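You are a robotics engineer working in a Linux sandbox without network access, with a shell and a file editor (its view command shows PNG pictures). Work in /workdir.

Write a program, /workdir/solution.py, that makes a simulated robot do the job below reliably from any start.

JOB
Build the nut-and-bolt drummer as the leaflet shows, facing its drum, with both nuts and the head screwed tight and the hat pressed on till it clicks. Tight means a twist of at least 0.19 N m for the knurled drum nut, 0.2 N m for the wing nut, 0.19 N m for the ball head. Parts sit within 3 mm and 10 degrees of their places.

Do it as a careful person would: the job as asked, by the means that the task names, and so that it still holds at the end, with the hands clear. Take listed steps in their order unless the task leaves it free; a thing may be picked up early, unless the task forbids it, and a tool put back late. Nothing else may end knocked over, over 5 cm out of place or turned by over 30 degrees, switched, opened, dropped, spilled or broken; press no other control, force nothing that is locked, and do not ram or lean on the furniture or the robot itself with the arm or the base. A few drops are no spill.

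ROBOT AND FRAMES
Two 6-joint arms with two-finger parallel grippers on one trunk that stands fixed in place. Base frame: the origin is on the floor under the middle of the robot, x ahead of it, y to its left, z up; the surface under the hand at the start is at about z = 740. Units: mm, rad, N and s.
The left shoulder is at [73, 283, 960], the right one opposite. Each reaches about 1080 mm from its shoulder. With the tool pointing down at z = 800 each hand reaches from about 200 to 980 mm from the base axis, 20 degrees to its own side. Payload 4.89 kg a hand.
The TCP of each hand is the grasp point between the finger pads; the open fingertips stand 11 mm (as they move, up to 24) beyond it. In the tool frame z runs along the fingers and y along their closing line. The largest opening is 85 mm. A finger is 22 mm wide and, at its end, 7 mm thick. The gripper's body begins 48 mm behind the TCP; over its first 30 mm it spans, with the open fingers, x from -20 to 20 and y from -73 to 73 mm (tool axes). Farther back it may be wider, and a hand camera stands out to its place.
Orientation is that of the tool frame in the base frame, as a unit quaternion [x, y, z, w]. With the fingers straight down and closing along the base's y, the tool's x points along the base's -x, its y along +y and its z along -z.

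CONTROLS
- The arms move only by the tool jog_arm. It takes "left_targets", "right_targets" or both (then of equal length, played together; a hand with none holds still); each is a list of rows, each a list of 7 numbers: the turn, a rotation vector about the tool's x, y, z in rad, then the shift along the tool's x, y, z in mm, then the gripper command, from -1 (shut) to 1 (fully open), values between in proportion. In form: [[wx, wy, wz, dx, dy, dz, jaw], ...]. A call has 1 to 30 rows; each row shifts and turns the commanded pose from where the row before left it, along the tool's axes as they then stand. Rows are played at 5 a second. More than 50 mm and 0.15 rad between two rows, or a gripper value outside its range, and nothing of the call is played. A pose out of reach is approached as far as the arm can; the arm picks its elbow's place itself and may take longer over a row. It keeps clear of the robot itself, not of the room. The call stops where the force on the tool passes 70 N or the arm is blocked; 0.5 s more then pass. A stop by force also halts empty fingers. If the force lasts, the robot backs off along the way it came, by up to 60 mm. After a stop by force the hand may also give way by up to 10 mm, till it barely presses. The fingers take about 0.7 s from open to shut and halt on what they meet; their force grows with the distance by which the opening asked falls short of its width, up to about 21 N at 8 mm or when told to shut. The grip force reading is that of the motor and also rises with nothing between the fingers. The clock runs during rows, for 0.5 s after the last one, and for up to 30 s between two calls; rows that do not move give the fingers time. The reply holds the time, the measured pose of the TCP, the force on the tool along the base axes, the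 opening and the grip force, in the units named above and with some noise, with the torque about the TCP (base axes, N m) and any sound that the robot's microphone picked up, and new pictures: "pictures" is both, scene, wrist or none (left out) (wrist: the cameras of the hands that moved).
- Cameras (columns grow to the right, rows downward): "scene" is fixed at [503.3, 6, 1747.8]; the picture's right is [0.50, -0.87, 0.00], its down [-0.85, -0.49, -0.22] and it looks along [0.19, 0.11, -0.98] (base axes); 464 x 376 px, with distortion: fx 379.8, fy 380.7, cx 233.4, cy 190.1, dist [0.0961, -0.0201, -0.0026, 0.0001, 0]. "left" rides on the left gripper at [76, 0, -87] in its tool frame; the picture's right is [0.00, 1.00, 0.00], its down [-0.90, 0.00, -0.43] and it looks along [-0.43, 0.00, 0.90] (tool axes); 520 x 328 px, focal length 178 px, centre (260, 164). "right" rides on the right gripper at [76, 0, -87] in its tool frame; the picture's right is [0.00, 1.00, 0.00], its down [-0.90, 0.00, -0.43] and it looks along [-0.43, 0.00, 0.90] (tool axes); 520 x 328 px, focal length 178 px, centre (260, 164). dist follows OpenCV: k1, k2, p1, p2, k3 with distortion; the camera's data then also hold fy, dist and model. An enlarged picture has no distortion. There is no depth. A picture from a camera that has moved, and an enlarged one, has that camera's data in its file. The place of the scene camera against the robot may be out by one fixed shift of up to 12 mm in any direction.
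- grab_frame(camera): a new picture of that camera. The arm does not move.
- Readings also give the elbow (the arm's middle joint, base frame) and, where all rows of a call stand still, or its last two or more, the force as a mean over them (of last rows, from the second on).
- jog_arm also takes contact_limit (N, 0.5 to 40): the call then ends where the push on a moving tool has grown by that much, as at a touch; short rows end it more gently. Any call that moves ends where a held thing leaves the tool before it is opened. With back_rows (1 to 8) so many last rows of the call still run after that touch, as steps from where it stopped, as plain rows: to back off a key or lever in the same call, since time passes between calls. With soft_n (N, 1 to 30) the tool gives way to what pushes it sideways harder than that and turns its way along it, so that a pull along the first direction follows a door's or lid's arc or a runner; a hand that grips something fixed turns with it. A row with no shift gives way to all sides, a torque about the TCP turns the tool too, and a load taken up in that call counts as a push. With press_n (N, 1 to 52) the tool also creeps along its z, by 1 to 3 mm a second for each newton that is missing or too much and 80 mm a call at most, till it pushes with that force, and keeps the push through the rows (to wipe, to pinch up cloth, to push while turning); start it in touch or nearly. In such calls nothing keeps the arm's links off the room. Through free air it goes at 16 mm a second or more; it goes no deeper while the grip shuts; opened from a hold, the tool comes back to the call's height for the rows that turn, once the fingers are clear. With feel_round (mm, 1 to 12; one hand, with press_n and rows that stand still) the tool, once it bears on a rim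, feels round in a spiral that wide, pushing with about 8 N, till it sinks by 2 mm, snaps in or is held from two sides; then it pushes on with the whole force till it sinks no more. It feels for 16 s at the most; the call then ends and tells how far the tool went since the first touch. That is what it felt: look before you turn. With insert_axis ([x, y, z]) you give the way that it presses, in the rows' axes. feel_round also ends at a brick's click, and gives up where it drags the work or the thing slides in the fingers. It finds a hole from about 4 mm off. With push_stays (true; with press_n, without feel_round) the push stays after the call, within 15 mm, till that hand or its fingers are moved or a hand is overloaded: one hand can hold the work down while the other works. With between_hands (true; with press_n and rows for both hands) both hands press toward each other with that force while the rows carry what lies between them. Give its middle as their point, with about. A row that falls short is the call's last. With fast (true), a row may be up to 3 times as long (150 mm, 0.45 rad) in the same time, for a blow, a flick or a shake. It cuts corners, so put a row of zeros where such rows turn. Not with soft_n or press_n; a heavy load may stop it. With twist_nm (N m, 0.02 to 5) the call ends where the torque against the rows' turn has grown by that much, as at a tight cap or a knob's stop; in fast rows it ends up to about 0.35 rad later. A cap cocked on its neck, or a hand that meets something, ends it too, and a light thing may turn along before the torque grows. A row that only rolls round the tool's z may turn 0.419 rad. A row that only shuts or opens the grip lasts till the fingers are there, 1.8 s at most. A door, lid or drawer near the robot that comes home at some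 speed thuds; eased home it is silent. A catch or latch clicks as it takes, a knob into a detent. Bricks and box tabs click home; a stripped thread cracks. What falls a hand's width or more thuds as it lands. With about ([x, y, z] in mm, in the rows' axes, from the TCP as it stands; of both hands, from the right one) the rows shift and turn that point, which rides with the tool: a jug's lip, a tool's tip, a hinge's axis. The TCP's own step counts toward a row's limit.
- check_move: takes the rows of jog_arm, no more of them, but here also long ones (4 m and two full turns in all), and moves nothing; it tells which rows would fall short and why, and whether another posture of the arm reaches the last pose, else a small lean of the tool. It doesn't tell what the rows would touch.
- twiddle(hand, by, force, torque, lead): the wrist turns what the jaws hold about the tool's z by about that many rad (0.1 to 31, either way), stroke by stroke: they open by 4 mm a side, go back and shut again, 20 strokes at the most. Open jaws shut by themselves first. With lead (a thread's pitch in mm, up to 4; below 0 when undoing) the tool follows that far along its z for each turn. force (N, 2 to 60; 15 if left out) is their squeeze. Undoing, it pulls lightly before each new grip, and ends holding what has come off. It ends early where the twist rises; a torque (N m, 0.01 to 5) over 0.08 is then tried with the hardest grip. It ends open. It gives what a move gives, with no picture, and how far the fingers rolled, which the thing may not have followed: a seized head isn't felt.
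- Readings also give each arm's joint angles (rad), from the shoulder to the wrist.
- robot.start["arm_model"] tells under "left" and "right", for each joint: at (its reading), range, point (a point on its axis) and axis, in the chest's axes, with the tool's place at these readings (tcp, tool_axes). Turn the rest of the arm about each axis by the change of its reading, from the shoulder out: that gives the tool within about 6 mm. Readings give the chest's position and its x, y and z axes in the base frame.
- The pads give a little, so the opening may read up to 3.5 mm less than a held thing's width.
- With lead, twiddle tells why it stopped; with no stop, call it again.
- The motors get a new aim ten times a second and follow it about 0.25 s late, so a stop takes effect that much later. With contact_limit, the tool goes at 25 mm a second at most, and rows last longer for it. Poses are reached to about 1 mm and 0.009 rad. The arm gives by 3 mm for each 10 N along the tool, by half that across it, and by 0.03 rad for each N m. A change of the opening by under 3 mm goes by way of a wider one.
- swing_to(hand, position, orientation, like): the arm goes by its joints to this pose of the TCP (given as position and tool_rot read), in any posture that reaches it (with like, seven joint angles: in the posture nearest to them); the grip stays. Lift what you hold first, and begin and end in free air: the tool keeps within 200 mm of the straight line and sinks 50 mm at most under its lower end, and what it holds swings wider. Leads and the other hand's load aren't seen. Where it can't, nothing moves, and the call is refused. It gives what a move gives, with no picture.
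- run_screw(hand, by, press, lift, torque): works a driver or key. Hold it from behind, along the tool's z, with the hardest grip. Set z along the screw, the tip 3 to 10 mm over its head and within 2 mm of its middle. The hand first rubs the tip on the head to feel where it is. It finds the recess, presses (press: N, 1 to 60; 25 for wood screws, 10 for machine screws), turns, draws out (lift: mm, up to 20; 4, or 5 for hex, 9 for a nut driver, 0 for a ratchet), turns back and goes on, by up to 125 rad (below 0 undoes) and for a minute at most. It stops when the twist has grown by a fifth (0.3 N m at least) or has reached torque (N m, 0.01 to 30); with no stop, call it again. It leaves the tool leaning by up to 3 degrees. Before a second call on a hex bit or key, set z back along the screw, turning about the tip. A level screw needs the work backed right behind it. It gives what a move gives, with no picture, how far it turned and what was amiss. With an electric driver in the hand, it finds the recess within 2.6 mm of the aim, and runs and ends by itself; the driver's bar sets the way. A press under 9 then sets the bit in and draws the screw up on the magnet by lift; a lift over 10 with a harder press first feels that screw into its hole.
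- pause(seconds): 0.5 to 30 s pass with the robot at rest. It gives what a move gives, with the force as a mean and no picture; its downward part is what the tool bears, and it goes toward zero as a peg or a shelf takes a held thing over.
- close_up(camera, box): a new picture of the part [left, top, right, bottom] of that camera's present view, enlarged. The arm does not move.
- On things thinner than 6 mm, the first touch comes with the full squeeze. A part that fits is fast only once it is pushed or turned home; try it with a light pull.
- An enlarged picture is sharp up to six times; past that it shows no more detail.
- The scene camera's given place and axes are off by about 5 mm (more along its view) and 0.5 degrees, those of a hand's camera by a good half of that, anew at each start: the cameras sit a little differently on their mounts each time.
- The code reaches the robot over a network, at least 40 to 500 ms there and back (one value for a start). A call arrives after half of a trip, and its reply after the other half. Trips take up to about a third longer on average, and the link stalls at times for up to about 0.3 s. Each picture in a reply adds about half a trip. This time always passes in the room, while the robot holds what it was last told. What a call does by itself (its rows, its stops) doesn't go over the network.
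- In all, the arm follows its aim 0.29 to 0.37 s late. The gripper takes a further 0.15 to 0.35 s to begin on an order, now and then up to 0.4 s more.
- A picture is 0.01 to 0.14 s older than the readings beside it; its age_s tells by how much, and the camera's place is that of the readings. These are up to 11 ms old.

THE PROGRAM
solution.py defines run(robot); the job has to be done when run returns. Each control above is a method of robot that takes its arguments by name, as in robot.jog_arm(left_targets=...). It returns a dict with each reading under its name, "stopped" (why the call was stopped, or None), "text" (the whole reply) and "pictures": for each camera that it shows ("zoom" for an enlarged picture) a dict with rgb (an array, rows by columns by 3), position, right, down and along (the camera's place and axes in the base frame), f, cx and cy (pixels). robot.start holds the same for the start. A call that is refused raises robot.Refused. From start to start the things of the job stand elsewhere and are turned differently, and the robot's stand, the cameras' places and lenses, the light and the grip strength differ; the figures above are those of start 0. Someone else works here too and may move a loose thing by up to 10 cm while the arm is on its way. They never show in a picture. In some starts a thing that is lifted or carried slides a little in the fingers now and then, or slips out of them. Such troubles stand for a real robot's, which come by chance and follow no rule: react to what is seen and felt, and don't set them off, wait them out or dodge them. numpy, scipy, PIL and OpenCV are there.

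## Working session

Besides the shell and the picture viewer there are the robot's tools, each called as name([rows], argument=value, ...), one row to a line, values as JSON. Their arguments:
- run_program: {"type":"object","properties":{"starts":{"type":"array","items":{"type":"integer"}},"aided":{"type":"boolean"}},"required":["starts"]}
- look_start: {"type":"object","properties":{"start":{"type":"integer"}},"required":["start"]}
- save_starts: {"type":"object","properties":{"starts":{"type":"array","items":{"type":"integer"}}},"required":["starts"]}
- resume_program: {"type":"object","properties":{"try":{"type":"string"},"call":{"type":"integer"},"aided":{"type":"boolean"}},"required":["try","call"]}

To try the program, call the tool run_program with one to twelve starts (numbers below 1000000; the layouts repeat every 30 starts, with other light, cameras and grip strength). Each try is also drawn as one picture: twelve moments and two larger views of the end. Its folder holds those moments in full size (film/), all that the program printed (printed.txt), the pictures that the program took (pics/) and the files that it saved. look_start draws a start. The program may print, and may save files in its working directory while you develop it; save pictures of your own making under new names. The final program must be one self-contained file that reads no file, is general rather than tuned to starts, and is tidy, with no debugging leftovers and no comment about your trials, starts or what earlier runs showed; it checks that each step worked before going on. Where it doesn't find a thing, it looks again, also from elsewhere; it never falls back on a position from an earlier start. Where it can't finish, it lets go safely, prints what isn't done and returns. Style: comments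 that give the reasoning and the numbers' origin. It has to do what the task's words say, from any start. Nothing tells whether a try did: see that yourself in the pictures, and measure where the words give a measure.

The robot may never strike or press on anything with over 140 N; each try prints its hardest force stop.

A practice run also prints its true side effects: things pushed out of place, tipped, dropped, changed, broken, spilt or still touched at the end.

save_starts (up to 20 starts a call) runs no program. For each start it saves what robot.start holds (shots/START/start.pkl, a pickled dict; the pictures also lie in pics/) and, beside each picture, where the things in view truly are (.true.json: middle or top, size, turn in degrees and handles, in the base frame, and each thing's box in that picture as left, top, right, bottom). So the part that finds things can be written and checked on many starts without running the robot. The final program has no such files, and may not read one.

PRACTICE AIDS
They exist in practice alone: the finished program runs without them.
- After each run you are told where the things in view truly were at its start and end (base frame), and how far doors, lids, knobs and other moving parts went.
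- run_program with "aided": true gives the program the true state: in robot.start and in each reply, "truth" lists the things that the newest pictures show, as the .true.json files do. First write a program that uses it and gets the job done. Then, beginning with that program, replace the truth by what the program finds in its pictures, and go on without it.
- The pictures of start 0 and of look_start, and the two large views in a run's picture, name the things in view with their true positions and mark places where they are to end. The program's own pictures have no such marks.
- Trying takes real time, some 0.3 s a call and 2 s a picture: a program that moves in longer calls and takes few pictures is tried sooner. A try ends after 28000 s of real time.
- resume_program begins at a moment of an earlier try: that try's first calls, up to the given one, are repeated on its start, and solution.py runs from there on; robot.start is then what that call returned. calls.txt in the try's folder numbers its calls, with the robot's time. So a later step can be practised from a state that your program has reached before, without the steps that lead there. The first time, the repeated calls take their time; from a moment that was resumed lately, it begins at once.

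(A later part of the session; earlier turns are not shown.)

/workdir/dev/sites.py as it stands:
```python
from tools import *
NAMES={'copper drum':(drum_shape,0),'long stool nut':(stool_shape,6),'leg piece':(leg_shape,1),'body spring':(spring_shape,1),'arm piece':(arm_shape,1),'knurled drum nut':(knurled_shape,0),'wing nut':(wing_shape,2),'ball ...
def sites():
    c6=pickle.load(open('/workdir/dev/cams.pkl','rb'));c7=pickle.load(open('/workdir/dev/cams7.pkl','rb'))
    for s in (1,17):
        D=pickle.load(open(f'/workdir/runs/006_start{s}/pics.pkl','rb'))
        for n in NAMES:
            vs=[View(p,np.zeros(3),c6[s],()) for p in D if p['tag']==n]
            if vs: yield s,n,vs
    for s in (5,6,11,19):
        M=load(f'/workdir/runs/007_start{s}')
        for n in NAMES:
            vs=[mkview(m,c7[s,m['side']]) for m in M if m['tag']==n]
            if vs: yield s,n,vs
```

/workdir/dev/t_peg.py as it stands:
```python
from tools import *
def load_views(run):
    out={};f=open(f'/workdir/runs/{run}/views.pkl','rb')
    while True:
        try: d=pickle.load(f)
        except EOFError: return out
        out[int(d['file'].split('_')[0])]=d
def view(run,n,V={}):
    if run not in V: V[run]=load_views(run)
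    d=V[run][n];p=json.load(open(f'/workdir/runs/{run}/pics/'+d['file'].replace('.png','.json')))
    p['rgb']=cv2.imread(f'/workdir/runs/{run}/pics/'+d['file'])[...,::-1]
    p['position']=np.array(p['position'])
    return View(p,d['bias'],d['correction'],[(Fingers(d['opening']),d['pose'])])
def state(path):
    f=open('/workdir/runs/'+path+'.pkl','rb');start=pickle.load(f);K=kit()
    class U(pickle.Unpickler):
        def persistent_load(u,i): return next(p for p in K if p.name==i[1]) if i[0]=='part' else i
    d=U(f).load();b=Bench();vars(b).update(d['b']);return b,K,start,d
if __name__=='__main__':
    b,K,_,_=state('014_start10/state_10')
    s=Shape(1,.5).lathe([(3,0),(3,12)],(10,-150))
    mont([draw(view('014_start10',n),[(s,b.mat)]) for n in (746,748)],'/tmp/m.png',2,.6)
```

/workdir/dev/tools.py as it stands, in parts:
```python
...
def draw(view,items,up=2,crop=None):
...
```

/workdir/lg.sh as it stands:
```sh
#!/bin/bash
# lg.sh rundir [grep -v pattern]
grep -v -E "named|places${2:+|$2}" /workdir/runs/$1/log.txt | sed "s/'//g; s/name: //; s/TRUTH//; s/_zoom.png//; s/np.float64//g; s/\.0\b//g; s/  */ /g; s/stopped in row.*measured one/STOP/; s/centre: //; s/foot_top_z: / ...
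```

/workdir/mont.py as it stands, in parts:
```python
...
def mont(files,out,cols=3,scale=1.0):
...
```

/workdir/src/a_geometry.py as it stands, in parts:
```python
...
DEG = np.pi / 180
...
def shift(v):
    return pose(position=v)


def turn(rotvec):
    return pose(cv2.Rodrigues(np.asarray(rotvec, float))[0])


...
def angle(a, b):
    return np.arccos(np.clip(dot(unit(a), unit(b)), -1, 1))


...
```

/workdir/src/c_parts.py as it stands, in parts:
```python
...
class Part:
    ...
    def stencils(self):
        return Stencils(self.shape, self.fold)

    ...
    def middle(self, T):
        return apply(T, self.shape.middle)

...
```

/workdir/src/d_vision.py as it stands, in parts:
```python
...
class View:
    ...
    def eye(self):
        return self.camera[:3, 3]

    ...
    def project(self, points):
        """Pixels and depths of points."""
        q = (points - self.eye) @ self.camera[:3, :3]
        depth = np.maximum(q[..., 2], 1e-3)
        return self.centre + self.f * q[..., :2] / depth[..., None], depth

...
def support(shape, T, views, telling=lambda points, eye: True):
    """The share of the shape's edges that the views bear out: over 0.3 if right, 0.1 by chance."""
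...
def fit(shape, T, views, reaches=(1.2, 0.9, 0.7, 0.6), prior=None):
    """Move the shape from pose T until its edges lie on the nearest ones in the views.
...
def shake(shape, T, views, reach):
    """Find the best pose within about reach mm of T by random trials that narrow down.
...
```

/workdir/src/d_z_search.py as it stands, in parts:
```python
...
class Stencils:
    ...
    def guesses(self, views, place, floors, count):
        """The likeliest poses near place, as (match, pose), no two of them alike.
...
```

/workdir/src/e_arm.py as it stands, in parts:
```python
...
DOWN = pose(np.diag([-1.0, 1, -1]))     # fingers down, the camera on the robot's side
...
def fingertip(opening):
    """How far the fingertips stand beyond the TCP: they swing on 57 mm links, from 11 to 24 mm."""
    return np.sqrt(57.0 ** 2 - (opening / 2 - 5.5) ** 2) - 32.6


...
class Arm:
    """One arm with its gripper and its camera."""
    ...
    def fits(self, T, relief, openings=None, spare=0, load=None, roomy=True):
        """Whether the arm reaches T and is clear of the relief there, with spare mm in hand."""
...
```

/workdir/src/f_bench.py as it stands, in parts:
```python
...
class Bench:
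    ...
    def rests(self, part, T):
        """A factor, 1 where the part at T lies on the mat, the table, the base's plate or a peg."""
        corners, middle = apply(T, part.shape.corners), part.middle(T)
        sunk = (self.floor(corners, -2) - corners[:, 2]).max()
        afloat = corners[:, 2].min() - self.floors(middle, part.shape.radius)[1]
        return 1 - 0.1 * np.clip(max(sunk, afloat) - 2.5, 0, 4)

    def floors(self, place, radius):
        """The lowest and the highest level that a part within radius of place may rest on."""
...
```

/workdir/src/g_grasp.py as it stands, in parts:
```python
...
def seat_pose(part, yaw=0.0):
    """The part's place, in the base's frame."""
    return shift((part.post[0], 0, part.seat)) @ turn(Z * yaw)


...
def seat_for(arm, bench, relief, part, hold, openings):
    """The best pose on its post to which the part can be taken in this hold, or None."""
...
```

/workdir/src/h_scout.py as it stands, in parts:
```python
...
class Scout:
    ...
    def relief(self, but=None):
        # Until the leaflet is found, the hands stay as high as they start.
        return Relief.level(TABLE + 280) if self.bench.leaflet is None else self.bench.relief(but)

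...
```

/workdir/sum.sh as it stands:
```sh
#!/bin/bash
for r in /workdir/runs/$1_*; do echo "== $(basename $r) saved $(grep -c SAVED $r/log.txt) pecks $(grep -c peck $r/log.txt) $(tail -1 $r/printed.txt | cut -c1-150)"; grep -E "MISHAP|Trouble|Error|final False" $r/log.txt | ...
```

```bash
cd /workdir; cp -r src bak/src031; ./sum.sh 031; for s in 76 68; do echo == $s; ./lg.sh 031_start$s | awk '/SAVED 5/{f=1} /SAVED 6/{f=0} f' | grep -E "plan|MISHAP|inspect|set down|last look|first turn|held" | cut -c1-200 | head -40; done
```

```text
== 031_start67 saved 13 pecks 17 BUILT
 1035 plan left 4.1 2.6 12.6 final False lean 1.0 0.0 tip [ 0.    0.   11.25] goal [509.47 -60.54 750.39]
 1408 MISHAP long stool nut the left hand was stopped in row 9 (left hand): the held thing left the tool
== 031_start68 saved 13 pecks 14 BUILT
 1214 plan right 8.35 18.485640229262913 28.485640229262913 final False lean 0.0 53.0 tip [-5.45 -1.49 13.56] goal [ 665.03 -162.9
 1227 MISHAP wing nut the fingers are 0 mm apart, not 11
 1240 plan right 4.74 2.6 8.6 final False lean 41.0 0.0 tip [ 0.    0.   11.25] goal [659.35 118.   750.31]
 1291 MISHAP wing nut the right hand was stopped in row 10 (right hand): the held thing left the tool
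== 031_start75 saved 13 pecks 12 BUILT
 1138 plan right 4.44 2.6 12.6 final False lean 0.0 0.0 tip [ 0.    0.   12.75] goal [ 659.93 -111.42  750.37]
== 031_start76 saved 13 pecks 12 BUILT
 1208 plan left 4.31 2.6 12.6 final False lean 0.0 0.0 tip [-6.   -0.   11.25] goal [ 560.37 -109.32  751.14]
 1260 MISHAP wing nut the fingers are 3 mm apart, not 13
== 031_start77 saved 13 pecks 13 BUILT
 1750 MISHAP arm piece the left hand was stopped in row 9 (left hand): the held thing left the tool
 1790 plan left 6.5 12.0 22.0 final False lean 39.0 40.0 tip [-6.  -1.9  6. ] goal [544.87 -28.61 769.56]
== 031_start79 saved 13 pecks 18 BUILT
 2177 MISHAP arm piece the left hand was stopped in row 20 (left hand): the held thing left the tool
== 76
 1207 inspect wing nut 0.62 [533.04 -5.45 759.87] [-0.61 0.51 0.57] 0
 1208 plan left 4.31 2.6 12.6 final False lean 0 0 tip [-6. -0. 11.25] goal [ 560.37 -109.32 751.14]
 1213 last look 552 0.6 [-0.18 -0.1 -0.06]
 1225 held 557 [0.37 0.39 0.24 0.37 0.16 0. 0.11] tool shift [ 0.42 0.36 -0. ] turn [-0.02 -0.15 0.15]
 1229 set down [ 1.64 -0.65 -1.35] [ 0.3 0.1 -0.3]
 1243 inspect wing nut 0.68 [ 560.25 -109.49 760.03] [-1.88 0.27 1.48] 0
 1243 plan left 2.13 13 23 final True lean 0 0 tip [0. 0. 7.32] goal [595.14 -30.74 830.66]
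 1247 last look 573 0.61 [-0.3 -0.09 -0.12]
 1260 MISHAP wing nut the fingers are 3 mm apart, not 13
 1271 inspect wing nut 0.62 [ 560.3 -108.28 759.62] [ 0.04 1.21 -0.4 ] 0
 1271 plan left 3.73 13 18 final True lean 0 0 tip [0. 0. 7.32] goal [595.14 -30.74 830.66]
 1276 last look 588 0.59 [-0.07 -0.25 0.01]
 1286 held 594 [0.59 0.55 0.53 0.49 0.23 0.2 0.09] tool shift [-0.13 0.14 -0.06] turn [ 0.01 -0.38 0.18]
 1290 held 596 [0.58 0.54 0.52 0.46 0.45 0.23 0.1 ] tool shift [-0.06 0.1 -0.06] turn [ 0.02 -0.19 0.08]
 1325 first turn None [1.53 0.34 4.87] [ 0.6 -3.3 1.8]
== 68
 1213 inspect wing nut 0.57 [ 600.08 -306.13 745.37] [-0.01 0.19 0.18] 90
 1214 plan right 8.35 18.485640229262913 28.485640229262913 final False lean 0 53 tip [-5.45 -1.49 13.56] goal [ 665.03 -162.99 754.29]
 1219 last look 546 0.62 [-0.35 -0.02 -0.26]
 1227 MISHAP wing nut the fingers are 0 mm apart, not 11
 1239 inspect wing nut 0.47 [ 606.28 -308.28 749.78] [ 6.2 -2.15 4.41] 41
 1240 plan right 4.74 2.6 8.6 final False lean 41 0 tip [ 0. 0. 11.25] goal [659.35 118. 750.31]
 1245 last look 562 0.65 [-0.08 -0.17 0.12]
 1255 held 568 [0.45 0.41 0.44 0.32 0.25 0.02 0.09] tool shift [-0.05 -0.19 -0.01] turn [-0.02 0.05 -0.44]
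 1261 set down [-0.27 0.63 -0.2 ] [-1. -0.6 -0.2]
 1276 inspect wing nut 0.68 [659.68 118.69 758.99] [ 0.46 -0.16 0.13] 0
 1276 plan right 0.62 13 23 final True lean 0 0 tip [0. 0. 1.9] goal [694.87 -82.17 830.26]
 1280 last look 583 0.63 [-0.37 -0.02 -0.18]
 1291 MISHAP wing nut the right hand was stopped in row 10 (right hand): the held thing left the tool
 1348 inspect wing nut 0.67 [657. 119.32 758.92] [0.02 0.38 0.05] 0
 1349 plan right 1.43 13 23 final True lean 0 0 tip [0. 0. 1.9] goal [694.87 -82.17 830.26]
 1352 last look 625 0.63 [-0.27 -0.13 -0.15]
 1363 held 630 [0.54 0.52 0.49 0.46 0.34 0.24 0.12] tool shift [ 0.49 -0.31 0.11] turn [-0.01 0.2 -0.07]
 1366 held 632 [0.57 0.54 0.51 0.46 0.14 0.12 0.13] tool shift [-0.14 -0.13 -0.02] turn [ 0.01 -0.07 0. ]
 1401 first turn None [ 0.5 -0.38 4.97] [-5.4 -2.7 5. ]
```

View /workdir/runs/031_start68/film.png

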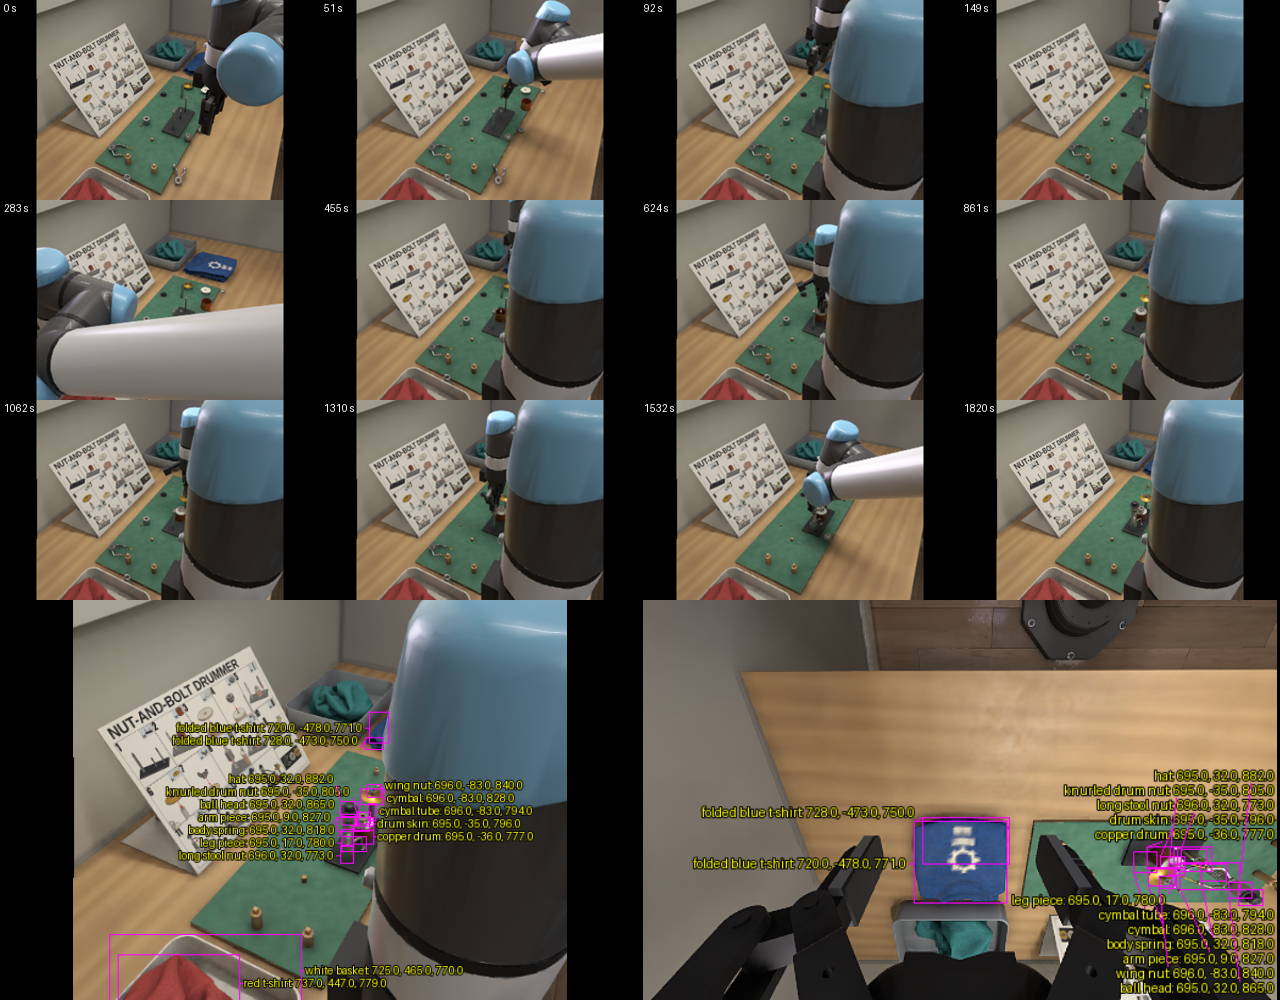

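```bash
cd /workdir/dev; cat > t_wing.py <<'EOF'
from t_peg import *
np.set_printoptions(precision=2,suppress=True,linewidth=200)
b,K,start,d=state(f'031_start76/state_5')
class R: pass
R.start=start
arms=[Arm(R,x) for x in('left','right')];p=K[5]
for q,T in b.built.items(): print(q.name,T[:3,3],angle(T[:3,2],Z)/DEG)
rel=b.relief(but=p);a=arms[0]
for tip in (1.9,2.32,3.4,4.32,5.82,7.32):
    hold=shift(Z*(tip+fingertip(13)))@DOWN
    print(tip,[int(a.fits(b.base@seat_pose(p,y*DEG)@hold,rel,(13,23),1)) for y in range(0,360,15)], seat_for(a,b,rel,p,hold,(13,23)) is not None,
      [int(a.fits(shift((560.25,-109.49,751.14))@turn(Z*y*DEG)@hold,rel,(13,23),1)) for y in range(0,360,30)])
for q,T in b.loose.items(): print(q.name,q.middle(T))
h=rel.heights[350:750,550:1000];cv2.imwrite('/tmp/r.png',cv2.applyColorMap(((h-735)*2.3).clip(0,255).astype(np.uint8),cv2.COLORMAP_JET))
EOF
python t_wing.py; cd ..; ./lg.sh 031_start76 | grep -E "SAVED|plan" | cut -c1-170
```

```text
copper drum [12.64  0.21  8.37] 0.1162924624088976
drum skin [11.78  0.15 44.35] 0.06554230426183033
knurled drum nut [11.78 -0.51 47.34] 1.8176455839920604
cymbal tube [59.62  0.25  8.33] 0.05490234937535547
cymbal [59.87  0.33 75.95] 0.0736455929957878
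1.9 [0, 0, 0, 0, 0, 0, 0, 0, 0, 0, 0, 0, 0, 0, 0, 0, 0, 0, 0, 0, 0, 0, 0, 0] False [0, 1, 1, 1, 1, 0, 0, 1, 1, 1, 1, 0]
2.32 [1, 1, 1, 1, 1, 1, 1, 1, 1, 1, 1, 1, 1, 1, 1, 1, 0, 1, 1, 1, 1, 1, 1, 1] True [0, 1, 1, 1, 1, 0, 0, 1, 1, 1, 1, 0]
3.4 [1, 1, 1, 1, 1, 1, 1, 1, 1, 1, 1, 1, 1, 1, 1, 1, 0, 1, 1, 1, 1, 1, 1, 1] True [0, 1, 1, 1, 1, 0, 0, 1, 1, 1, 1, 0]
4.32 [1, 1, 1, 1, 1, 1, 1, 1, 1, 1, 1, 1, 1, 1, 1, 1, 0, 1, 1, 1, 1, 1, 1, 1] True [0, 1, 1, 1, 1, 0, 0, 1, 1, 1, 1, 0]
5.82 [1, 1, 1, 1, 1, 1, 1, 1, 1, 1, 1, 1, 1, 1, 1, 1, 0, 1, 1, 1, 1, 1, 1, 1] True [0, 1, 1, 1, 1, 0, 0, 1, 1, 1, 1, 0]
7.32 [1, 1, 1, 1, 1, 1, 1, 1, 1, 1, 1, 1, 1, 1, 1, 1, 0, 1, 1, 1, 1, 1, 1, 1] True [0, 1, 1, 1, 1, 0, 0, 1, 1, 1, 1, 1]
hat [476.88 154.76 747.41]
long stool nut [541.   187.63 765.09]
leg piece [479.8  267.75 748.98]
wing nut [533.65  -5.96 759.3 ]
arm piece [712.59 277.96 756.63]
ball head [471.46  65.21 755.36]
 521 SAVED 0 224
 538 plan left 0.42 42 52 final True lean 0 0 tip [0. 0. 2.1] goal [595.19 18.23 758.68]
 614 SAVED 1 260
 625 plan left 0.94 44 54 final True lean 0 0 tip [ 0. 0. -3.] goal [595.34 18.21 799.68]
 683 SAVED 2 300
 696 plan left 0.58 24.4 34.4 final True lean 3 0 tip [0. 0. 3.] goal [595.25 18.47 797.69]
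 1081 SAVED 3 421
 1096 plan left 0.37 12 22 final True lean 0 0 tip [ 0. 0. 22.] goal [594.96 -30.54 758.66]
 1145 SAVED 4 457
 1155 plan left 1.09 48 58 final True lean 0 0 tip [ 0. 0. -8.5] goal [594.98 -30.43 825.66]
 1195 SAVED 5 491
 1208 plan left 4.31 2.6 12.6 final False lean 0 0 tip [-6. -0. 11.25] goal [ 560.37 -109.32 751.14]
 1243 plan left 2.13 13 23 final True lean 0 0 tip [0. 0. 7.32] goal [595.14 -30.74 830.66]
 1271 plan left 3.73 13 18 final True lean 0 0 tip [0. 0. 7.32] goal [595.14 -30.74 830.66]
 1667 SAVED 6 675
 1678 plan left 0.68 23.8 33.8 final True lean 0 0 tip [ 0. 0. 18.7] goal [597.01 85.43 770.76]
 1758 SAVED 7 720
 1770 plan left 0.89 24.7 34.7 final True lean 17 15 tip [-0.39 0. -0.25] goal [597.49 85.59 791.76]
 1887 SAVED 8 784
 2184 plan left 0.44 20 30 final True lean 0 0 tip [ 0. 0. 14.5] goal [597.5 85.87 798.76]
 2268 SAVED 9 971
 2281 plan left 1.21 21.4 31.4 final True lean 26 15 tip [ 0. -1.16 6.45] goal [597.71 85.78 836.77]
 2361 SAVED 10 1021
 2374 plan left 1.33 26.9 36.9 final True lean 0 0 tip [0. 0. 5.55] goal [597.84 85.66 848.77]
 2752 SAVED 11 1134
 2765 plan left 0.96 18.6 28.6 final True lean 0 0 tip [0. 0. 3.03] goal [599.07 85.91 874.27]
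 2843 SAVED end 1167
```

```bash
cd /workdir; grep -E "places|named|inspect body|SAVED (0|8|9)|leaflet" runs/031_start76/log.txt | sed 's/\.0\b//g; s/  */ /g' | cut -c1-250 | head -60
```

```text
 25 leaflet [805.43 16.76 739.96] [-0.01 -0.05 2.27] 0.4713148862080703
 76 leaflet [807.28 15.76 740.16] [ 0. -0.02 2.45] 0.6236711232967665
 161 places [460. 252.] [464. 286.] [499. 264.] [693. 285.] [726. 302.] [831. 230.] [823. 237.] [539. 191.] [612. 182.] [472. 150.] [475. 61.] [489. -9.] [531. -4.] [ 660. -130.] [776. -90.] [ 853. -197.] [ 562. -183.] [ 573. -225.] [ 652. -227.] [ 6
 406 named drum skin 0.69 [ 570.18 -204.6 763.86] 0
 406 named cymbal 0.67 [ 655. -205.03 765.37] 0
 406 named cymbal tube 0.6 [ 650.47 -120.03 785.62] 0
 406 named hat 0.59 [476.88 154.76 747.41] 0
 406 named copper drum 0.59 [474.49 -8.64 757.42] 0
 406 named long stool nut 0.58 [541. 187.63 765.09] 0
 406 named leg piece 0.51 [479.8 267.75 748.98] 32
 406 named wing nut 0.48 [533.65 -5.96 759.3 ] 1
 406 named knurled drum nut 0.48 [610.6 180.45 758.23] 3
 406 named arm piece 0.46 [712.59 277.96 756.63] 24
 406 named ball head 0.45 [471.46 65.21 755.36] 1
 462 places [831. 230.] [776. -90.] [ 852. -197.] [ 654. -227.]
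 521 named cymbal 0.7 [ 655.08 -204.92 765.6 ] 0
 521 SAVED 0 224
 1887 SAVED 8 784
 1904 places
 1956 places [736. 303.] [836. 231.] [620. -31.] [620. -8.] [776. -90.] [ 850. -197.]
 2013 named arm piece 0.45 [713.19 278.06 756.5 ] 24
 2071 places [696. 290.] [723. 305.] [824. 228.] [474. 152.] [480. 69.] [647. 3.] [780. -80.] [ 844. -197.] [ 521. -344.]
 2164 named hat 0.53 [477.33 154.68 746.77] 0
 2164 named arm piece 0.46 [713.19 278.18 755.82] 23
 2164 named ball head 0.45 [470.99 65.18 754.87] 1
 2164 named body spring 0.24 [773.52 -89.37 764.08] 3
 2183 inspect body spring 0.43 [773.14 -88.58 758.24] [-0.39 0.79 -5.83] 0
 2268 SAVED 9 971
```

```bash
cd /workdir; cat src/d_vision.py src/d_z_search.py; cat dev/tools.py | head -60
```

```text
# ----------------------------------------------------------------------------
# Fitting shapes to pictures. The steel mirrors whatever it lies on, so its
# colour tells little; its edges, seen from several sides, fix its pose.
# ----------------------------------------------------------------------------

# Mixes relative changes of R, G and B into brightness and two colour contrasts.
# Colour counts more, because shadows change the brightness alone.
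CONTRASTS = np.array([[1 / 3, 1.2, 0], [1 / 3, -1.2, 0.9], [1 / 3, 0, -0.9]], np.float32)
DARK = 20.0     # grey levels added before dividing, so that grain in the dark is no edge


class View:
    """A picture with the pose of its camera and the things known to block its sight."""

    def __init__(self, picture, bias, correction, blockers):
        self.rgb = np.asarray(picture["rgb"], np.float32)
        axes = np.column_stack([picture[k] for k in ("right", "down", "along")])
        self.given = pose(Rotation.from_matrix(axes).as_matrix(), picture["position"] - bias)
        self.camera = self.given @ correction
        self.f = picture["f"]
        self.centre = np.array([picture["cx"], picture["cy"]]) - 0.5    # to array indices
        self.size = np.array(self.rgb.shape[1::-1])
        self.blockers = list(blockers)      # (shape, pose)
        self._blurred = {}

    @property
    def eye(self):
        return self.camera[:3, 3]

    def blurred(self, sigma):
        sigma = max(0.8, round(sigma * 2) / 2)
        if sigma not in self._blurred:
            self._blurred[sigma] = cv2.GaussianBlur(self.rgb, (0, 0), sigma)
        return self._blurred[sigma]

    def project(self, points):
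        """Pixels and depths of points."""
        q = (points - self.eye) @ self.camera[:3, :3]
        depth = np.maximum(q[..., 2], 1e-3)
        return self.centre + self.f * q[..., :2] / depth[..., None], depth

    def ground(self, pixels, z):
        """Where the rays through pixels meet the level z."""
        rays = np.c_[(pixels - self.centre) / self.f, np.ones(len(pixels))] @ self.camera[:3, :3].T
        return self.eye + rays * ((z - self.eye[2]) / np.minimum(rays[:, 2:], -1e-3))

    def shows(self, points):
        pixels, _ = self.project(points)
        shown = ((pixels > 2) & (pixels < self.size - 3)).all(1)
        for shape, T in self.blockers:
            back = inverse(T)
            shown[shown] = ~shape.hides(apply(back, points[shown]), apply(back, self.eye))
        return shown

    def trace(self, points, tangents, lengths):
        """For edge samples: pixel, normal in the picture, mm per pixel, length as seen."""
        pixels, depth = self.project(points)
        along = (self.project(points + 0.01 * tangents)[0] - pixels) * 100
        scale = depth / self.f
        seen = lengths * np.linalg.norm(along, axis=-1) * scale
        return pixels, unit(along)[..., ::-1] * (1, -1), scale, seen

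    def outline(self, shape, T):
        """The edge points of the shape at pose T that this view shows, and their trace."""
        rows = shape.edges(apply(inverse(T), self.eye))
        points = apply(T, rows[:, :3])
        shown = self.shows(points)
        return points[shown], *self.trace(points[shown], rows[shown, 3:6] @ T[:3, :3].T, rows[shown, 6])

    def contrast(self, pixels, normals, offsets, sigma):
        """The height of the step in the picture, as a share, at offsets along the normals."""
        step = offsets[1] - offsets[0]
        wider = np.r_[offsets[0] - step, offsets, offsets[-1] + step]
        where = (pixels[:, None] + normals[:, None] * wider[:, None]).astype(np.float32)
        colours = cv2.remap(self.blurred(sigma), where, None, cv2.INTER_LINEAR,
                            borderMode=cv2.BORDER_REPLICATE)
        slope = (colours[:, 2:] - colours[:, :-2]) / (colours.mean(1, keepdims=True) + DARK) @ CONTRASTS
        # A step blurred by s pixels has the slope 1 / (2.5 s); the lens adds about 1 pixel.
        return np.sqrt(dot(slope, slope)) * (2.5 * np.hypot(sigma, 1) / (2 * step))

    def peaks(self, pixels, normals, offsets, sigma):
        """The step heights along the normals, and the trust that an edge lies at each offset."""
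        height = self.contrast(pixels, normals, offsets, sigma)
        # Sharpening leaves a faint echo beside a strong edge; that is no edge.
        peak = (height >= cv2.dilate(height, np.ones((1, 3)))) & (height > 0.5 * cv2.dilate(height, np.ones((1, 9))))
        peak[:, [0, -1]] = False
        return height, peak * height ** 2 / (height ** 2 + np.float32(0.15 ** 2))

    def nearest_edges(self, pixels, normals, reach):
        """For each sample the way (pixels) to the likeliest edge in reach, and the trust in it."""
        step = max(0.7, reach / 8)
        half = max(4, int(round(reach / step)))
        offsets = np.arange(-half, half + 1) * step
        height, trust = self.peaks(pixels, normals, offsets, min(0.8 * step, 3))
        top = np.argmax(trust * np.exp(-0.5 * (offsets / (0.6 * half * step)) ** 2), 1).clip(1)
        row = np.arange(len(top))
        left, mid, right = (height[row, top + k] for k in (-1, 0, 1))
        between = 0.5 * (left - right) / np.minimum(left - 2 * mid + right, -1e-6)
        return offsets[top] + step * np.clip(between, -0.5, 0.5), trust[row, top]

    def across(self, pixels, normals):
        """The directions in space that move edge points along their normals in the picture."""
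        return np.c_[normals, -dot(normals, pixels - self.centre) / self.f] @ self.camera[:3, :3].T

    def misfit(self, shape, T, reach):
        """Edge points, the direction and way (mm) each should move, its length and its trust."""
        points, pixels, normals, scale, seen = self.outline(shape, T)
        if not len(points):
            return points, points, seen, seen, seen
        reach = max(reach, 2.5 * scale.mean())
        way, trust = self.nearest_edges(pixels, normals, reach / scale.mean())
        way = way * scale
        return points, self.across(pixels, normals), way, seen, trust / (1 + (way / (0.3 * reach)) ** 2)


def support(shape, T, views, telling=lambda points, eye: True):
    """The share of the shape's edges that the views bear out: over 0.3 if right, 0.1 by chance."""
    borne, length = 0, 10       # the 10 mm keep a glimpse from counting as proof
    for view in views:
        points, _, _, seen, trust = view.misfit(shape, T, 0.8)
        borne, length = borne + seen @ (trust * telling(points, view.eye)), length + seen.sum()
    return borne / length


def best(matches):
    """Of pairs (score, pose), the one with the highest score."""
    return max(matches, key=lambda match: match[0])


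def moved(T, centre, twist):
    """The pose T after a turn about centre and a shift."""
    return shift(twist[3:]) @ turn_about(centre, twist[:3]) @ T


def fit(shape, T, views, reaches=(1.2, 0.9, 0.7, 0.6), prior=None):
    """Move the shape from pose T until its edges lie on the nearest ones in the views.

    Each round looks for edges within its reach (mm). A prior (pose, 6 x 6
    stiffness for turn and shift of the middle) pulls toward that pose.
    """
    damping = np.diag([0.3 * shape.radius ** 2] * 3 + [1.0] * 3) * 0.3
    for reach in reaches:
        middle = apply(T, shape.middle)
        A, b = damping.copy(), np.zeros(6)
        for view in views:
            points, across, way, seen, trust = view.misfit(shape, T, reach)
            J = np.c_[np.cross(points - middle, across), across]
            A += J.T * (seen * trust) @ J
            b += J.T * (seen * trust) @ way
        if prior is not None:
            wanted, stiffness = prior
            A += stiffness
            b += stiffness @ np.r_[rotvec_of(wanted @ inverse(T)), apply(wanted, shape.middle) - middle]
        T = moved(T, middle, np.linalg.solve(A, b))
    return T


def stiffness(turns, shifts):
    """The prior for a pose that is known to within these turns and shifts along the base axes."""
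    return np.diag(0.3 / np.r_[turns * np.ones(3), shifts * np.ones(3)] ** 2)


STANDING = stiffness(np.array([0.005, 0.005, 5]) * DEG, np.array([10, 10, 0.01]))   # it can only slide
ON_A_POST = stiffness(np.array([3, 3, 10]) * DEG, np.array([0.7, 0.7, 3]))


def fit_camera(shape, T, views, correction, reaches):
    """As fit(), but the camera's seat on its mount is an unknown as well."""
    for reach in reaches:
        A, b = np.diag([2e4, 2e4, 100, .1, .1, .1] + [3e3] * 3 + [.1] * 3), np.zeros(12)    # damping
        for view in views:
            view.camera = view.given @ correction
            points, across, way, seen, trust = view.misfit(shape, T, reach)
            axes = view.camera[:3, :3]
            J = np.c_[np.cross(points - T[:3, 3], across), across,
                      -np.cross(points - view.eye, across) @ axes, -across @ axes]
            A += J.T * (seen * trust) @ J
            b += J.T * (seen * trust) @ way
        step = np.linalg.solve(A, b)
        T, correction = moved(T, T[:3, 3], step[:6]), correction @ shift(step[9:]) @ turn(step[6:9])
    return T, correction


def shake(shape, T, views, reach):
    """Find the best pose within about reach mm of T by random trials that narrow down.

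    Gleams and shadows run beside the true edges, and fit() alone would cling to them.
    """
    middle, step = apply(T, shape.middle), 0.08 * reach
    offsets = np.arange(-25, 26) * step
    rates, trusts = [], []
    for view in views:
        points, pixels, normals, scale, seen = view.outline(shape, T)
        if len(points):
            across = view.across(pixels, normals) * (scale.mean() / scale)[:, None]
            rates.append(np.c_[np.cross(points - middle, across), across])
            trusts.append(view.peaks(pixels, normals, offsets / scale.mean(), 0.6 * step / scale.mean())[1]
                          * seen[:, None].astype(np.float32))
    if not rates:
        return T
    rates, trusts = np.vstack(rates), np.vstack(trusts)
    every = len(rates) // 500 + 1
    rates, trusts = rates[::every], trusts[::every]
    # Trials are drawn so that the edges move about equally far whichever way the pose does.
    stiff = rates.T @ rates / len(rates) + 0.03 * np.diag([0.3 * shape.radius ** 2] * 3 + [1.0] * 3)
    spread = np.linalg.inv(np.linalg.cholesky(stiff))
    random, leaders = np.random.default_rng(0), np.zeros((1, 6))
    starts = np.arange(len(rates), dtype=np.int32) * len(offsets)
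    for size in 0.3 * reach * 0.72 ** np.arange(8):
        smooth = cv2.GaussianBlur(trusts, (0, 1), max(0.9, 0.6 * size / step))
        trials = np.vstack([leaders, random.choice(leaders, 300) + size * random.normal(size=(300, 6)) @ spread])
        cells = ((trials / step).astype(np.float32) @ rates.T.astype(np.float32) + 25.5).clip(0, 50)
        leaders = trials[np.argsort(-smooth.take(starts + cells.astype(np.int32)).sum(1))[:8]]
    return moved(T, middle, leaders[0])


SLOPES = 8      # edge directions told apart in the coarse searches


def slope_of(tangents):
    return np.rint(np.arctan2(tangents[..., 1], tangents[..., 0]) / np.pi * SLOPES).astype(int) % SLOPES


def edges_by_slope(rgb, spread):
    """For each direction (in array axes), how clearly such an edge runs within about spread pixels."""
    gx, gy = np.gradient(np.log(rgb + DARK) @ CONTRASTS, axis=(0, 1))
    strength = dot(gx, gx) + dot(gy, gy)
    maps = []
    for slope in np.arange(SLOPES) * np.pi / SLOPES:
        across = gy * np.float32(np.cos(slope)) - gx * np.float32(np.sin(slope))
        clear = (dot(across, across) / (strength + 1e-9)) ** 4 * strength / (strength + 0.05 ** 2)
        maps.append(cv2.GaussianBlur(cv2.dilate(clear, np.ones((spread + 1,) * 2)), (0, 0), 0.4 * spread))
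    # Where edges run every way, as on the spring or in print, any shape would match.
    return np.array(maps) - 0.7 * np.mean(maps, 0)


def slide(shape, T, view, reach, yaws, step=4.0):
    """Find a shape that stands as at T, but up to reach mm aside and turned by one of the yaws."""
    maps = edges_by_slope(view.blurred(0.8), 2)
    shifts = lattice(*[np.arange(-reach, reach + 1, step)] * 2, [0])
    found = []
    for yaw in yaws:
        turned = turn_about(T[:3, 3], Z * yaw) @ T
        points, _, normals, _, _ = view.outline(shape, turned)
        some = slice(None, None, len(points) // 150 + 1)
        pixels = np.rint(view.project(points[some] + shifts[:, None])[0].clip(0, view.size - 1)).astype(int)
        match = maps[slope_of(normals[some] * (1, -1)), pixels[..., 1], pixels[..., 0]].sum(1) \
            / (pixels.shape[1] + 1)
        found.append((match.max(), shift(shifts[match.argmax()]) @ turned))
    return best(found)[1]


class Stencils:
    """A shape's edges from all sides and at all rolls, to find it in any pose without a guess.

    The stencils are coarse, as they only have to bring the shape within reach of fit().
    """

    TURNS = 30      # steps in a full turn
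    HALF = 14       # cells from the shape's middle to its farthest point
    SLACK = 12      # cells by which the middle may lie off the place that is searched
    POINTS = 64     # edge points in a stencil

    def __init__(self, shape, fold, distance=290):
        self.shape, self.cell = shape, shape.radius / (self.HALF - 0.6)
        self.step = 2 * np.pi / self.TURNS
        self.counts = np.array([self.TURNS // (fold or self.TURNS), self.TURNS // 2, self.TURNS])
        # Euler angles of the camera in the shape's frame: azimuth, polar angle, roll.
        self.cameras = Rotation.from_euler("ZYZ", (lattice(*map(range, self.counts)) + 0.5) * self.step)
        columns, width = [], 2 * self.HALF + 1
        for rolled in self.cameras.as_matrix().reshape(-1, self.TURNS, 3, 3):
            rows = shape.edges(shape.middle + distance * rolled[0, :, 2])
            length = np.cumsum(rows[:, 6] * np.linalg.norm(rows[:, 3:6] @ rolled[0, :, :2], axis=1))
            rows = rows[np.searchsorted(length, (np.arange(self.POINTS) + 0.5) / self.POINTS * length[-1])]
            points, tangents = (rows[:, :3] - shape.middle) @ rolled, rows[:, 3:6] @ rolled
            cells = np.rint(points[..., :2] / (1 - points[..., 2:] / distance) / self.cell) + self.HALF
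            columns.append(((slope_of(tangents) * width + cells[..., 0]) * width + cells[..., 1]).astype(np.int32))
        columns = np.concatenate(columns).ravel()
        self.matrix = csr_matrix((np.full(len(columns), 1 / self.POINTS, np.float32), columns,
                                  np.arange(0, len(columns) + 1, self.POINTS)),
                                 shape=(len(self.cameras), SLOPES * width ** 2))

    def edge_maps(self, view, frame, fine=4):
        """For each edge direction, how clearly such an edge runs near each cell of the frame's plane."""
        n = (2 * (self.HALF + self.SLACK) + 1) * fine
        ticks = (np.arange(n) - (n - 1) / 2) * self.cell / fine
        pixels, depth = view.project(apply(frame, lattice(ticks, ticks, [0])))
        patch = cv2.remap(view.blurred(0.8 * self.cell / fine * view.f / depth.mean()),
                          pixels.reshape(n, n, 2).astype(np.float32), None, cv2.INTER_LINEAR,
                          borderMode=cv2.BORDER_REPLICATE)
        return np.array([cv2.resize(edges, (n // fine,) * 2, interpolation=cv2.INTER_AREA)
                         for edges in edges_by_slope(patch, fine)])

    def guesses(self, views, place, floors, count):
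        """The likeliest poses near place, as (match, pose), no two of them alike.

        floors are the lowest and the highest level that the shape could rest on there.
        """
        offsets = lattice(*[np.arange(-self.SLACK, self.SLACK + 1.0)] * 3)
        offsets = offsets[np.linalg.norm(offsets, axis=1) <= self.SLACK]
        frames = [shift(place) @ turn(swing(Z, view.eye - place)) for view in views]
        matches, cells = [], []
        for view, frame in zip(views, frames):
            windows = np.lib.stride_tricks.sliding_window_view(
                self.edge_maps(view, frame), (2 * self.SLACK + 1,) * 2, (1, 2))
            match = self.matrix @ windows.reshape(self.matrix.shape[1], -1)
            # Each stencil in the first view stands for an orientation, and so for one in this view.
            angles = (self.cameras * Rotation.from_matrix((inverse(frames[0]) @ frame)[:3, :3])).as_euler("ZYZ")
            matches.append(match[np.ravel_multi_index((angles // self.step).astype(int).T, self.counts, "wrap")])
            cells.append((np.rint(offsets @ frame[:3, :2]).astype(int) + self.SLACK) @ (2 * self.SLACK + 1, 1))
        hopeful = np.argsort(-sum(match.max(1) for match in matches))[:300]
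        total = sum(match[hopeful][:, cell] for match, cell in zip(matches, cells)) / len(views)
        turns = frames[0][:3, :3] @ self.cameras[hopeful].inv().as_matrix()
        lowest = (turns[:, 2] @ (self.shape.corners - self.shape.middle).T).min(1)[:, None] \
            + place[2] + self.cell * offsets[:, 2]
        total -= 0.025 * (abs(lowest - lowest.clip(*floors)) - 1 - self.cell).clip(0, 4)
        found = []
        for k in np.argsort(-total.max(1)):
            T = pose(turns[k], place + self.cell * offsets[total[k].argmax()]) @ shift(-self.shape.middle)
            if not any(self.alike(T, other) for _, other in found):
                found.append((total[k].max(), T))
                if len(found) == count:
                    break
        return found

    def alike(self, a, b):
        change = inverse(a) @ b
        period = self.counts[0] * self.step
        spin = (np.arctan2(change[1, 0], change[0, 0]) + period / 2) % period - period / 2
        return max(angle(change[:3, 2], Z), abs(spin)) < 1.7 * self.step \
            and np.linalg.norm(apply(change, self.shape.middle) - self.shape.middle) < 3 * self.cell
import os;os.environ["OPENBLAS_NUM_THREADS"]="1"
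import sys,glob,pickle,json,time
sys.path.insert(0,'/workdir');sys.path.insert(0,'/workdir/dev')
from mont import mont
from truth import truth,matc
for _f in sorted(glob.glob('/workdir/src/*.py')): exec(compile(open(_f).read(),_f,'exec'))
np.set_printoptions(precision=2,suppress=True,linewidth=170)
def draw(view,items,up=2,crop=None):
    im=cv2.resize(view.rgb.astype(np.uint8),None,fx=up,fy=up,interpolation=cv2.INTER_CUBIC)
    allp=[]
    for shape,T in items:
        px=view.outline(shape,T)[1];allp.append(px)
        for p in (px+.5)*up: 
            cv2.circle(im,(int(p[0]),int(p[1])),1,(255,0,255),-1)
    if crop:
        allp=np.vstack(allp) if allp else allp
        c=(allp.min(0)+allp.max(0))/2*up if len(allp) else view.size/2*up
        im=cv2.getRectSubPix(im,(crop,crop),(float(int(c[0]))+.5,float(int(c[1]))+.5))
    return im
def vec6(x): return shift(x[3:])@turn(np.array(x[:3])*.01)
def bundle(make,par,obs,poses,cams=None,reaches=(3,2,2,1,1,.7,.7,.5),fixed=(),verbose=True,pw=.05):
    """obs: (view, pose key, cam key or None). par dict. poses dict key->T, cams dict key->T (optimised)."""
    cams=cams or {}
    names=[k for k in par if k not in fixed]
    for reach in reaches:
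        shape=make(**par); pert=[]
        for k in names:
            for e in (1e-3,-1e-3):
                s=make(**{**par,k:par[k]+e})
                if len(s.creases)==len(shape.creases) and len(s.rings)==len(shape.rings): break
            pert.append((s,e))
        pk=[k for k in poses if k not in fixed];ck=list(cams);n=len(names)+6*len(pk)+6*len(ck)
        A=np.eye(n)*pw;b=np.zeros(n);ss=[0,0]
        for v,p,c in obs:
            if c is not None: v.camera=v.given@cams[c]
            T=poses[p];eye=apply(inverse(T),v.eye)
            rows=shape.all_edges(eye);P=apply(T,rows[:,:3]);ok=~shape.hides(rows[:,:3],eye)&v.shows(P)
            if ok.sum()<3: continue
            P=P[ok];px,nr,sc,seen=v.trace(P,rows[ok,3:6]@T[:3,:3].T,rows[ok,6])
            r=max(reach,2.5*sc.mean())
            way,tr=v.nearest_edges(px,nr,r/sc.mean());way=way*sc
            ac=np.c_[nr,-dot(nr,px-v.centre)/v.f]@v.camera[:3,:3].T
            w=seen*tr/(1+(way/(.3*r))**2)*np.minimum(1,(.25/sc)**2)
            J=np.zeros((len(P),n))
            for i,(s,e) in enumerate(pert):
                r2=s.all_edges(eye)
                if len(r2)==len(rows): J[:,i]=dot(ac,apply(T,r2[ok,:3])-P)/e
            if p in pk:
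                i=len(names)+6*pk.index(p);J[:,i:i+3]=np.cross(P-T[:3,3],ac)@T[:3,:3]*.01;J[:,i+3:i+6]=ac@T[:3,:3]
            if c is not None:
                i=len(names)+6*len(pk)+6*ck.index(c);C=v.camera;J[:,i:i+3]=-np.cross(P-C[:3,3],ac)@C[:3,:3]*.01;J[:,i+3:i+6]=-ac@C[:3,:3]
            A+=J.T@(J*w[:,None]);b+=J.T@(w*way);ss[0]+=(w*way**2).sum();ss[1]+=w.sum()
        x=np.linalg.solve(A,b)
        for i,k in enumerate(names): par[k]+=float(np.clip(x[i],-1.5,1.5))
        for j,k in enumerate(pk): i=len(names)+6*j;poses[k]=poses[k]@vec6(x[i:i+6])
        for j,k in enumerate(ck): i=len(names)+6*len(pk)+6*j;cams[k]=cams[k]@vec6(x[i:i+6])
    if verbose:
        print('rms %.3f w %.0f'%((ss[0]/ss[1])**.5,ss[1]),{k:round(v,2) for k,v in par.items()})
        for k in pk: print(' pose',k,poses[k][:3,3],'tilt %.1f yaw %.1f'%(angle(poses[k][:3,2],Z)/DEG,np.arctan2(poses[k][1,0],poses[k][0,0])/DEG))
        for k in ck: print(' cam',k,cams[k][:3,3],rotvec_of(cams[k])/DEG)
```

```bash
cd /workdir/dev; cat > t_spr.py <<'EOF'
from t_peg import *
run='031_start76'
b,K,start,d=state(run+'/state_0')
p=K[8];T0=shift((773.14,-88.58,739.6));V=load_views(run)
c=[]
for n in V:
    if n>960: break
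    try: v=view(run,n)
    except Exception as e: continue
    px,dep=v.project(np.array([776,-90,752.]))
    if np.linalg.norm(px-v.size/2)<45 and v.f>500: c.append(n)
print(c)
if __name__=='__main__':
    mont([draw(view(run,n),[],2)[228:428,420:620] for n in c],'/tmp/m.png',6,1)
    for n in c: print(n,view(run,n).eye,round(support(p.shape,T0,[view(run,n)]),2))
EOF
python t_spr.py
```

```text
[142, 146, 149, 247, 250, 253, 894, 897, 900, 953, 956]
142 [ 746.6  -301.62  982.98] 0.33
146 [748.49   6.08 980.67] 0.33
149 [ 806.13 -148.97 1033.36] 0.22
247 [ 748.81 -303.54  982.59] 0.29
250 [743.42   9.78 978.99] 0.35
253 [ 802.11 -147.54 1031.93] 0.23
894 [ 743.58 -303.43  980.38] 0.32
897 [744.67   6.97 976.67] 0.34
900 [ 799.77 -147.94 1037.35] 0.21
953 [744.79  10.42 979.55] 0.34
956 [ 800.16 -145.2  1034.73] 0.23
```

View /tmp/m.png

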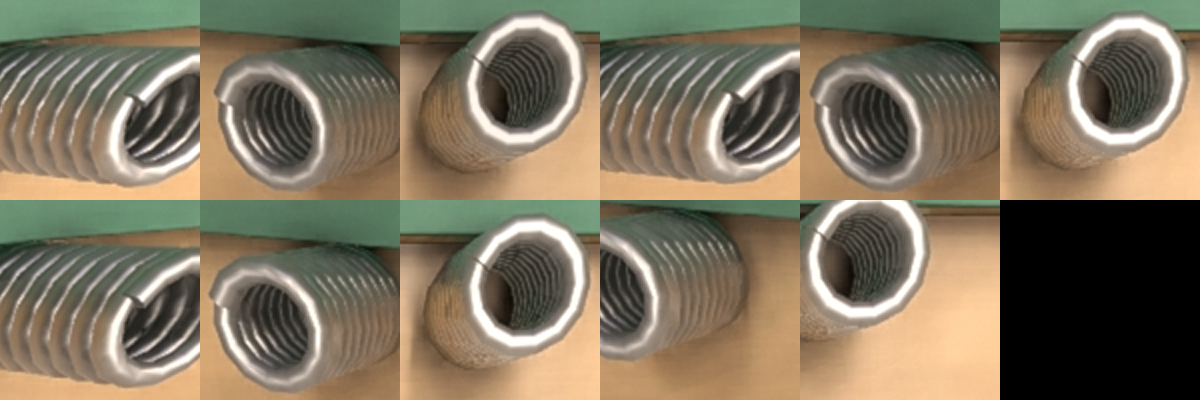

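```bash
cd /workdir/dev; cat > t_spr2.py <<'EOF'
from t_peg import *
run='031_start76'
b,K,start,d=state(run+'/state_0')
p=K[8]
for ns in ((142,146,149),(247,250,253),(894,897,900)):
    views=[view(run,n) for n in ns]
    for v in views: v.blockers.append((b,np.eye(4)))
    place=np.array([776,-90,752.5])
    print(ns,b.floors(place,p.shape.radius+10),p.stencils.cell)
    for m,T in p.stencils.guesses(views,place,b.floors(place,p.shape.radius+10),8):
        U=shake(p.shape,T,views,1.5*p.stencils.cell);U=fit(p.shape,shake(p.shape,U,views,1.5),views)
        print('  %.2f'%m,p.middle(T),'%.0f'%(angle(T[:3,2],Z)/DEG),'->',p.middle(U),'%.0f'%(angle(U[:3,2],Z)/DEG),'%.2f %.2f %.2f'%(support(p.shape,U,views),support(p.shape,U,views,b.off_the_edge),b.rests(p,U)))
EOF
python t_spr2.py; cat t_id2.py | head -50; ls *.pkl
```

```text
(142, 146, 149) (np.float64(740.151034090932), np.float64(751.151034090932)) 1.568904506324902
  0.44 [772.86 -85.29 763.48] 14 -> [771.62 -87.83 760.57] 8 0.29 0.21 1.00
  0.44 [772.86 -86.86 765.05] 14 -> [771.74 -88.93 765.55] 8 0.28 0.19 1.00
  0.44 [772.86 -86.86 765.05] 14 -> [771.44 -88.67 763.62] 8 0.29 0.21 1.00
  0.44 [772.86 -85.29 761.91] 14 -> [771.8  -87.47 759.39] 7 0.28 0.19 1.00
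  0.43 [772.86 -86.86 765.05] 14 -> [771.83 -89.63 765.08] 4 0.27 0.20 1.00
  0.43 [772.86 -86.86 765.05] 166 -> [771.69 -87.94 763.95] 171 0.28 0.19 1.00
  0.43 [772.86 -86.86 765.05] 166 -> [771.56 -88.16 762.85] 169 0.29 0.21 1.00
  0.43 [772.86 -86.86 765.05] 166 -> [772.03 -87.27 762.88] 176 0.27 0.19 1.00
(247, 250, 253) (np.float64(740.151034090932), np.float64(751.151034090932)) 1.568904506324902
  0.44 [772.86 -86.86 765.05] 3 -> [774.22 -83.81 759.1 ] 9 0.27 0.23 1.00
  0.43 [772.86 -85.29 763.48] 13 -> [773.59 -89.06 761.99] 10 0.31 0.26 1.00
  0.43 [772.86 -85.29 763.48] 13 -> [773.68 -89.85 762.3 ] 6 0.31 0.25 1.00
  0.43 [772.86 -86.86 765.05] 177 -> [774.03 -83.97 759.89] 176 0.29 0.24 1.00
  0.43 [772.86 -85.29 763.48] 167 -> [771.86 -88.8  763.72] 164 0.29 0.20 1.00
  0.43 [772.86 -85.29 763.48] 167 -> [771.95 -88.92 765.11] 169 0.28 0.21 1.00
  0.43 [771.29 -85.29 763.48] 167 -> [771.7  -85.38 762.2 ] 178 0.28 0.21 1.00
  0.43 [772.86 -85.29 763.48] 167 -> [771.71 -87.42 763.2 ] 171 0.28 0.20 1.00
(894, 897, 900) (np.float64(740.151034090932), np.float64(751.151034090932)) 1.568904506324902
  0.44 [772.86 -86.86 765.05] 3 -> [774.48 -83.99 763.64] 10 0.27 0.25 1.00
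  0.44 [771.29 -85.29 761.91] 166 -> [771.9  -89.11 766.05] 171 0.26 0.19 1.00
  0.44 [772.86 -85.29 763.48] 14 -> [771.64 -89.54 766.4 ] 5 0.26 0.18 1.00
  0.44 [771.29 -85.29 761.91] 166 -> [771.59 -88.91 764.9 ] 172 0.26 0.20 1.00
  0.44 [771.29 -85.29 761.91] 14 -> [771.99 -87.19 761.98] 9 0.28 0.19 1.00
  0.43 [772.86 -85.29 763.48] 166 -> [772.18 -87.54 764.68] 174 0.29 0.20 1.00
  0.43 [772.86 -86.86 765.05] 177 -> [774.29 -84.01 763.27] 172 0.27 0.25 1.00
  0.43 [772.86 -85.29 763.48] 166 -> [771.97 -89.18 763.41] 175 0.30 0.21 1.00
from sites import *
O=pickle.load(open('id0.pkl','rb'))+pickle.load(open('id1.pkl','rb'))
SH={n:NAMES[n][0]() for n in NAMES};MC={s:matc(truth(s)) for s in {o['s'] for o in O}}
for o in O:
    sh=SH[o['n2']];H=apply(o['T'],sh.corners);m=MC[o['s']]
    g=[(H[:,2]-np.where((abs(H[:,:2]-m)<np.add((122.5,300),e)).all(1),751.5,740.5)).min() for e in(-2,2)]
    o['off']=max(-g[0]-2,g[1]-2,0);o['sc']=o['sup'][0]*(1-min(.4,.1*o['off']))
for n in NAMES:
    good=[];
    for s in sorted({o['s'] for o in O if o['n']==n}):
        b=max((o for o in O if o['n']==o['n2']==n and o['s']==s),key=lambda o:o['sc'])
        dt=b['dt'] if n.split()[-1] not in('skin','tube','spring') and 'stool' not in n else min(abs(b['dt']),abs(180-b['dt']-2*truth(s)[n]['tilt']))
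        good.append('%d:%.2f/%.2f k%d%s'%(s,b['m'],b['sc'],b['k'],'' if b['d']<2.6 and abs(dt)<4 else '(%.0f,%.0f)'%(b['d'],dt)))
    bad=sorted((o for o in O if o['n2']==n!=o['n']),key=lambda o:-o['sc'])[:3]
    print(n,*good,'| bad',*['%s %.2f/%.2f'%(o['n'][:8],o['m'],o['sc']) for o in bad])
P={}
for o in sorted(O,key=lambda o:o['sc']):
    if o['n']==o['n2']: P[o['s'],o['n']]=o['T']
pickle.dump(P,open('poses.pkl','wb'))
cams.pkl
cams7.pkl
id0.pkl
id1.pkl
poses.pkl
```

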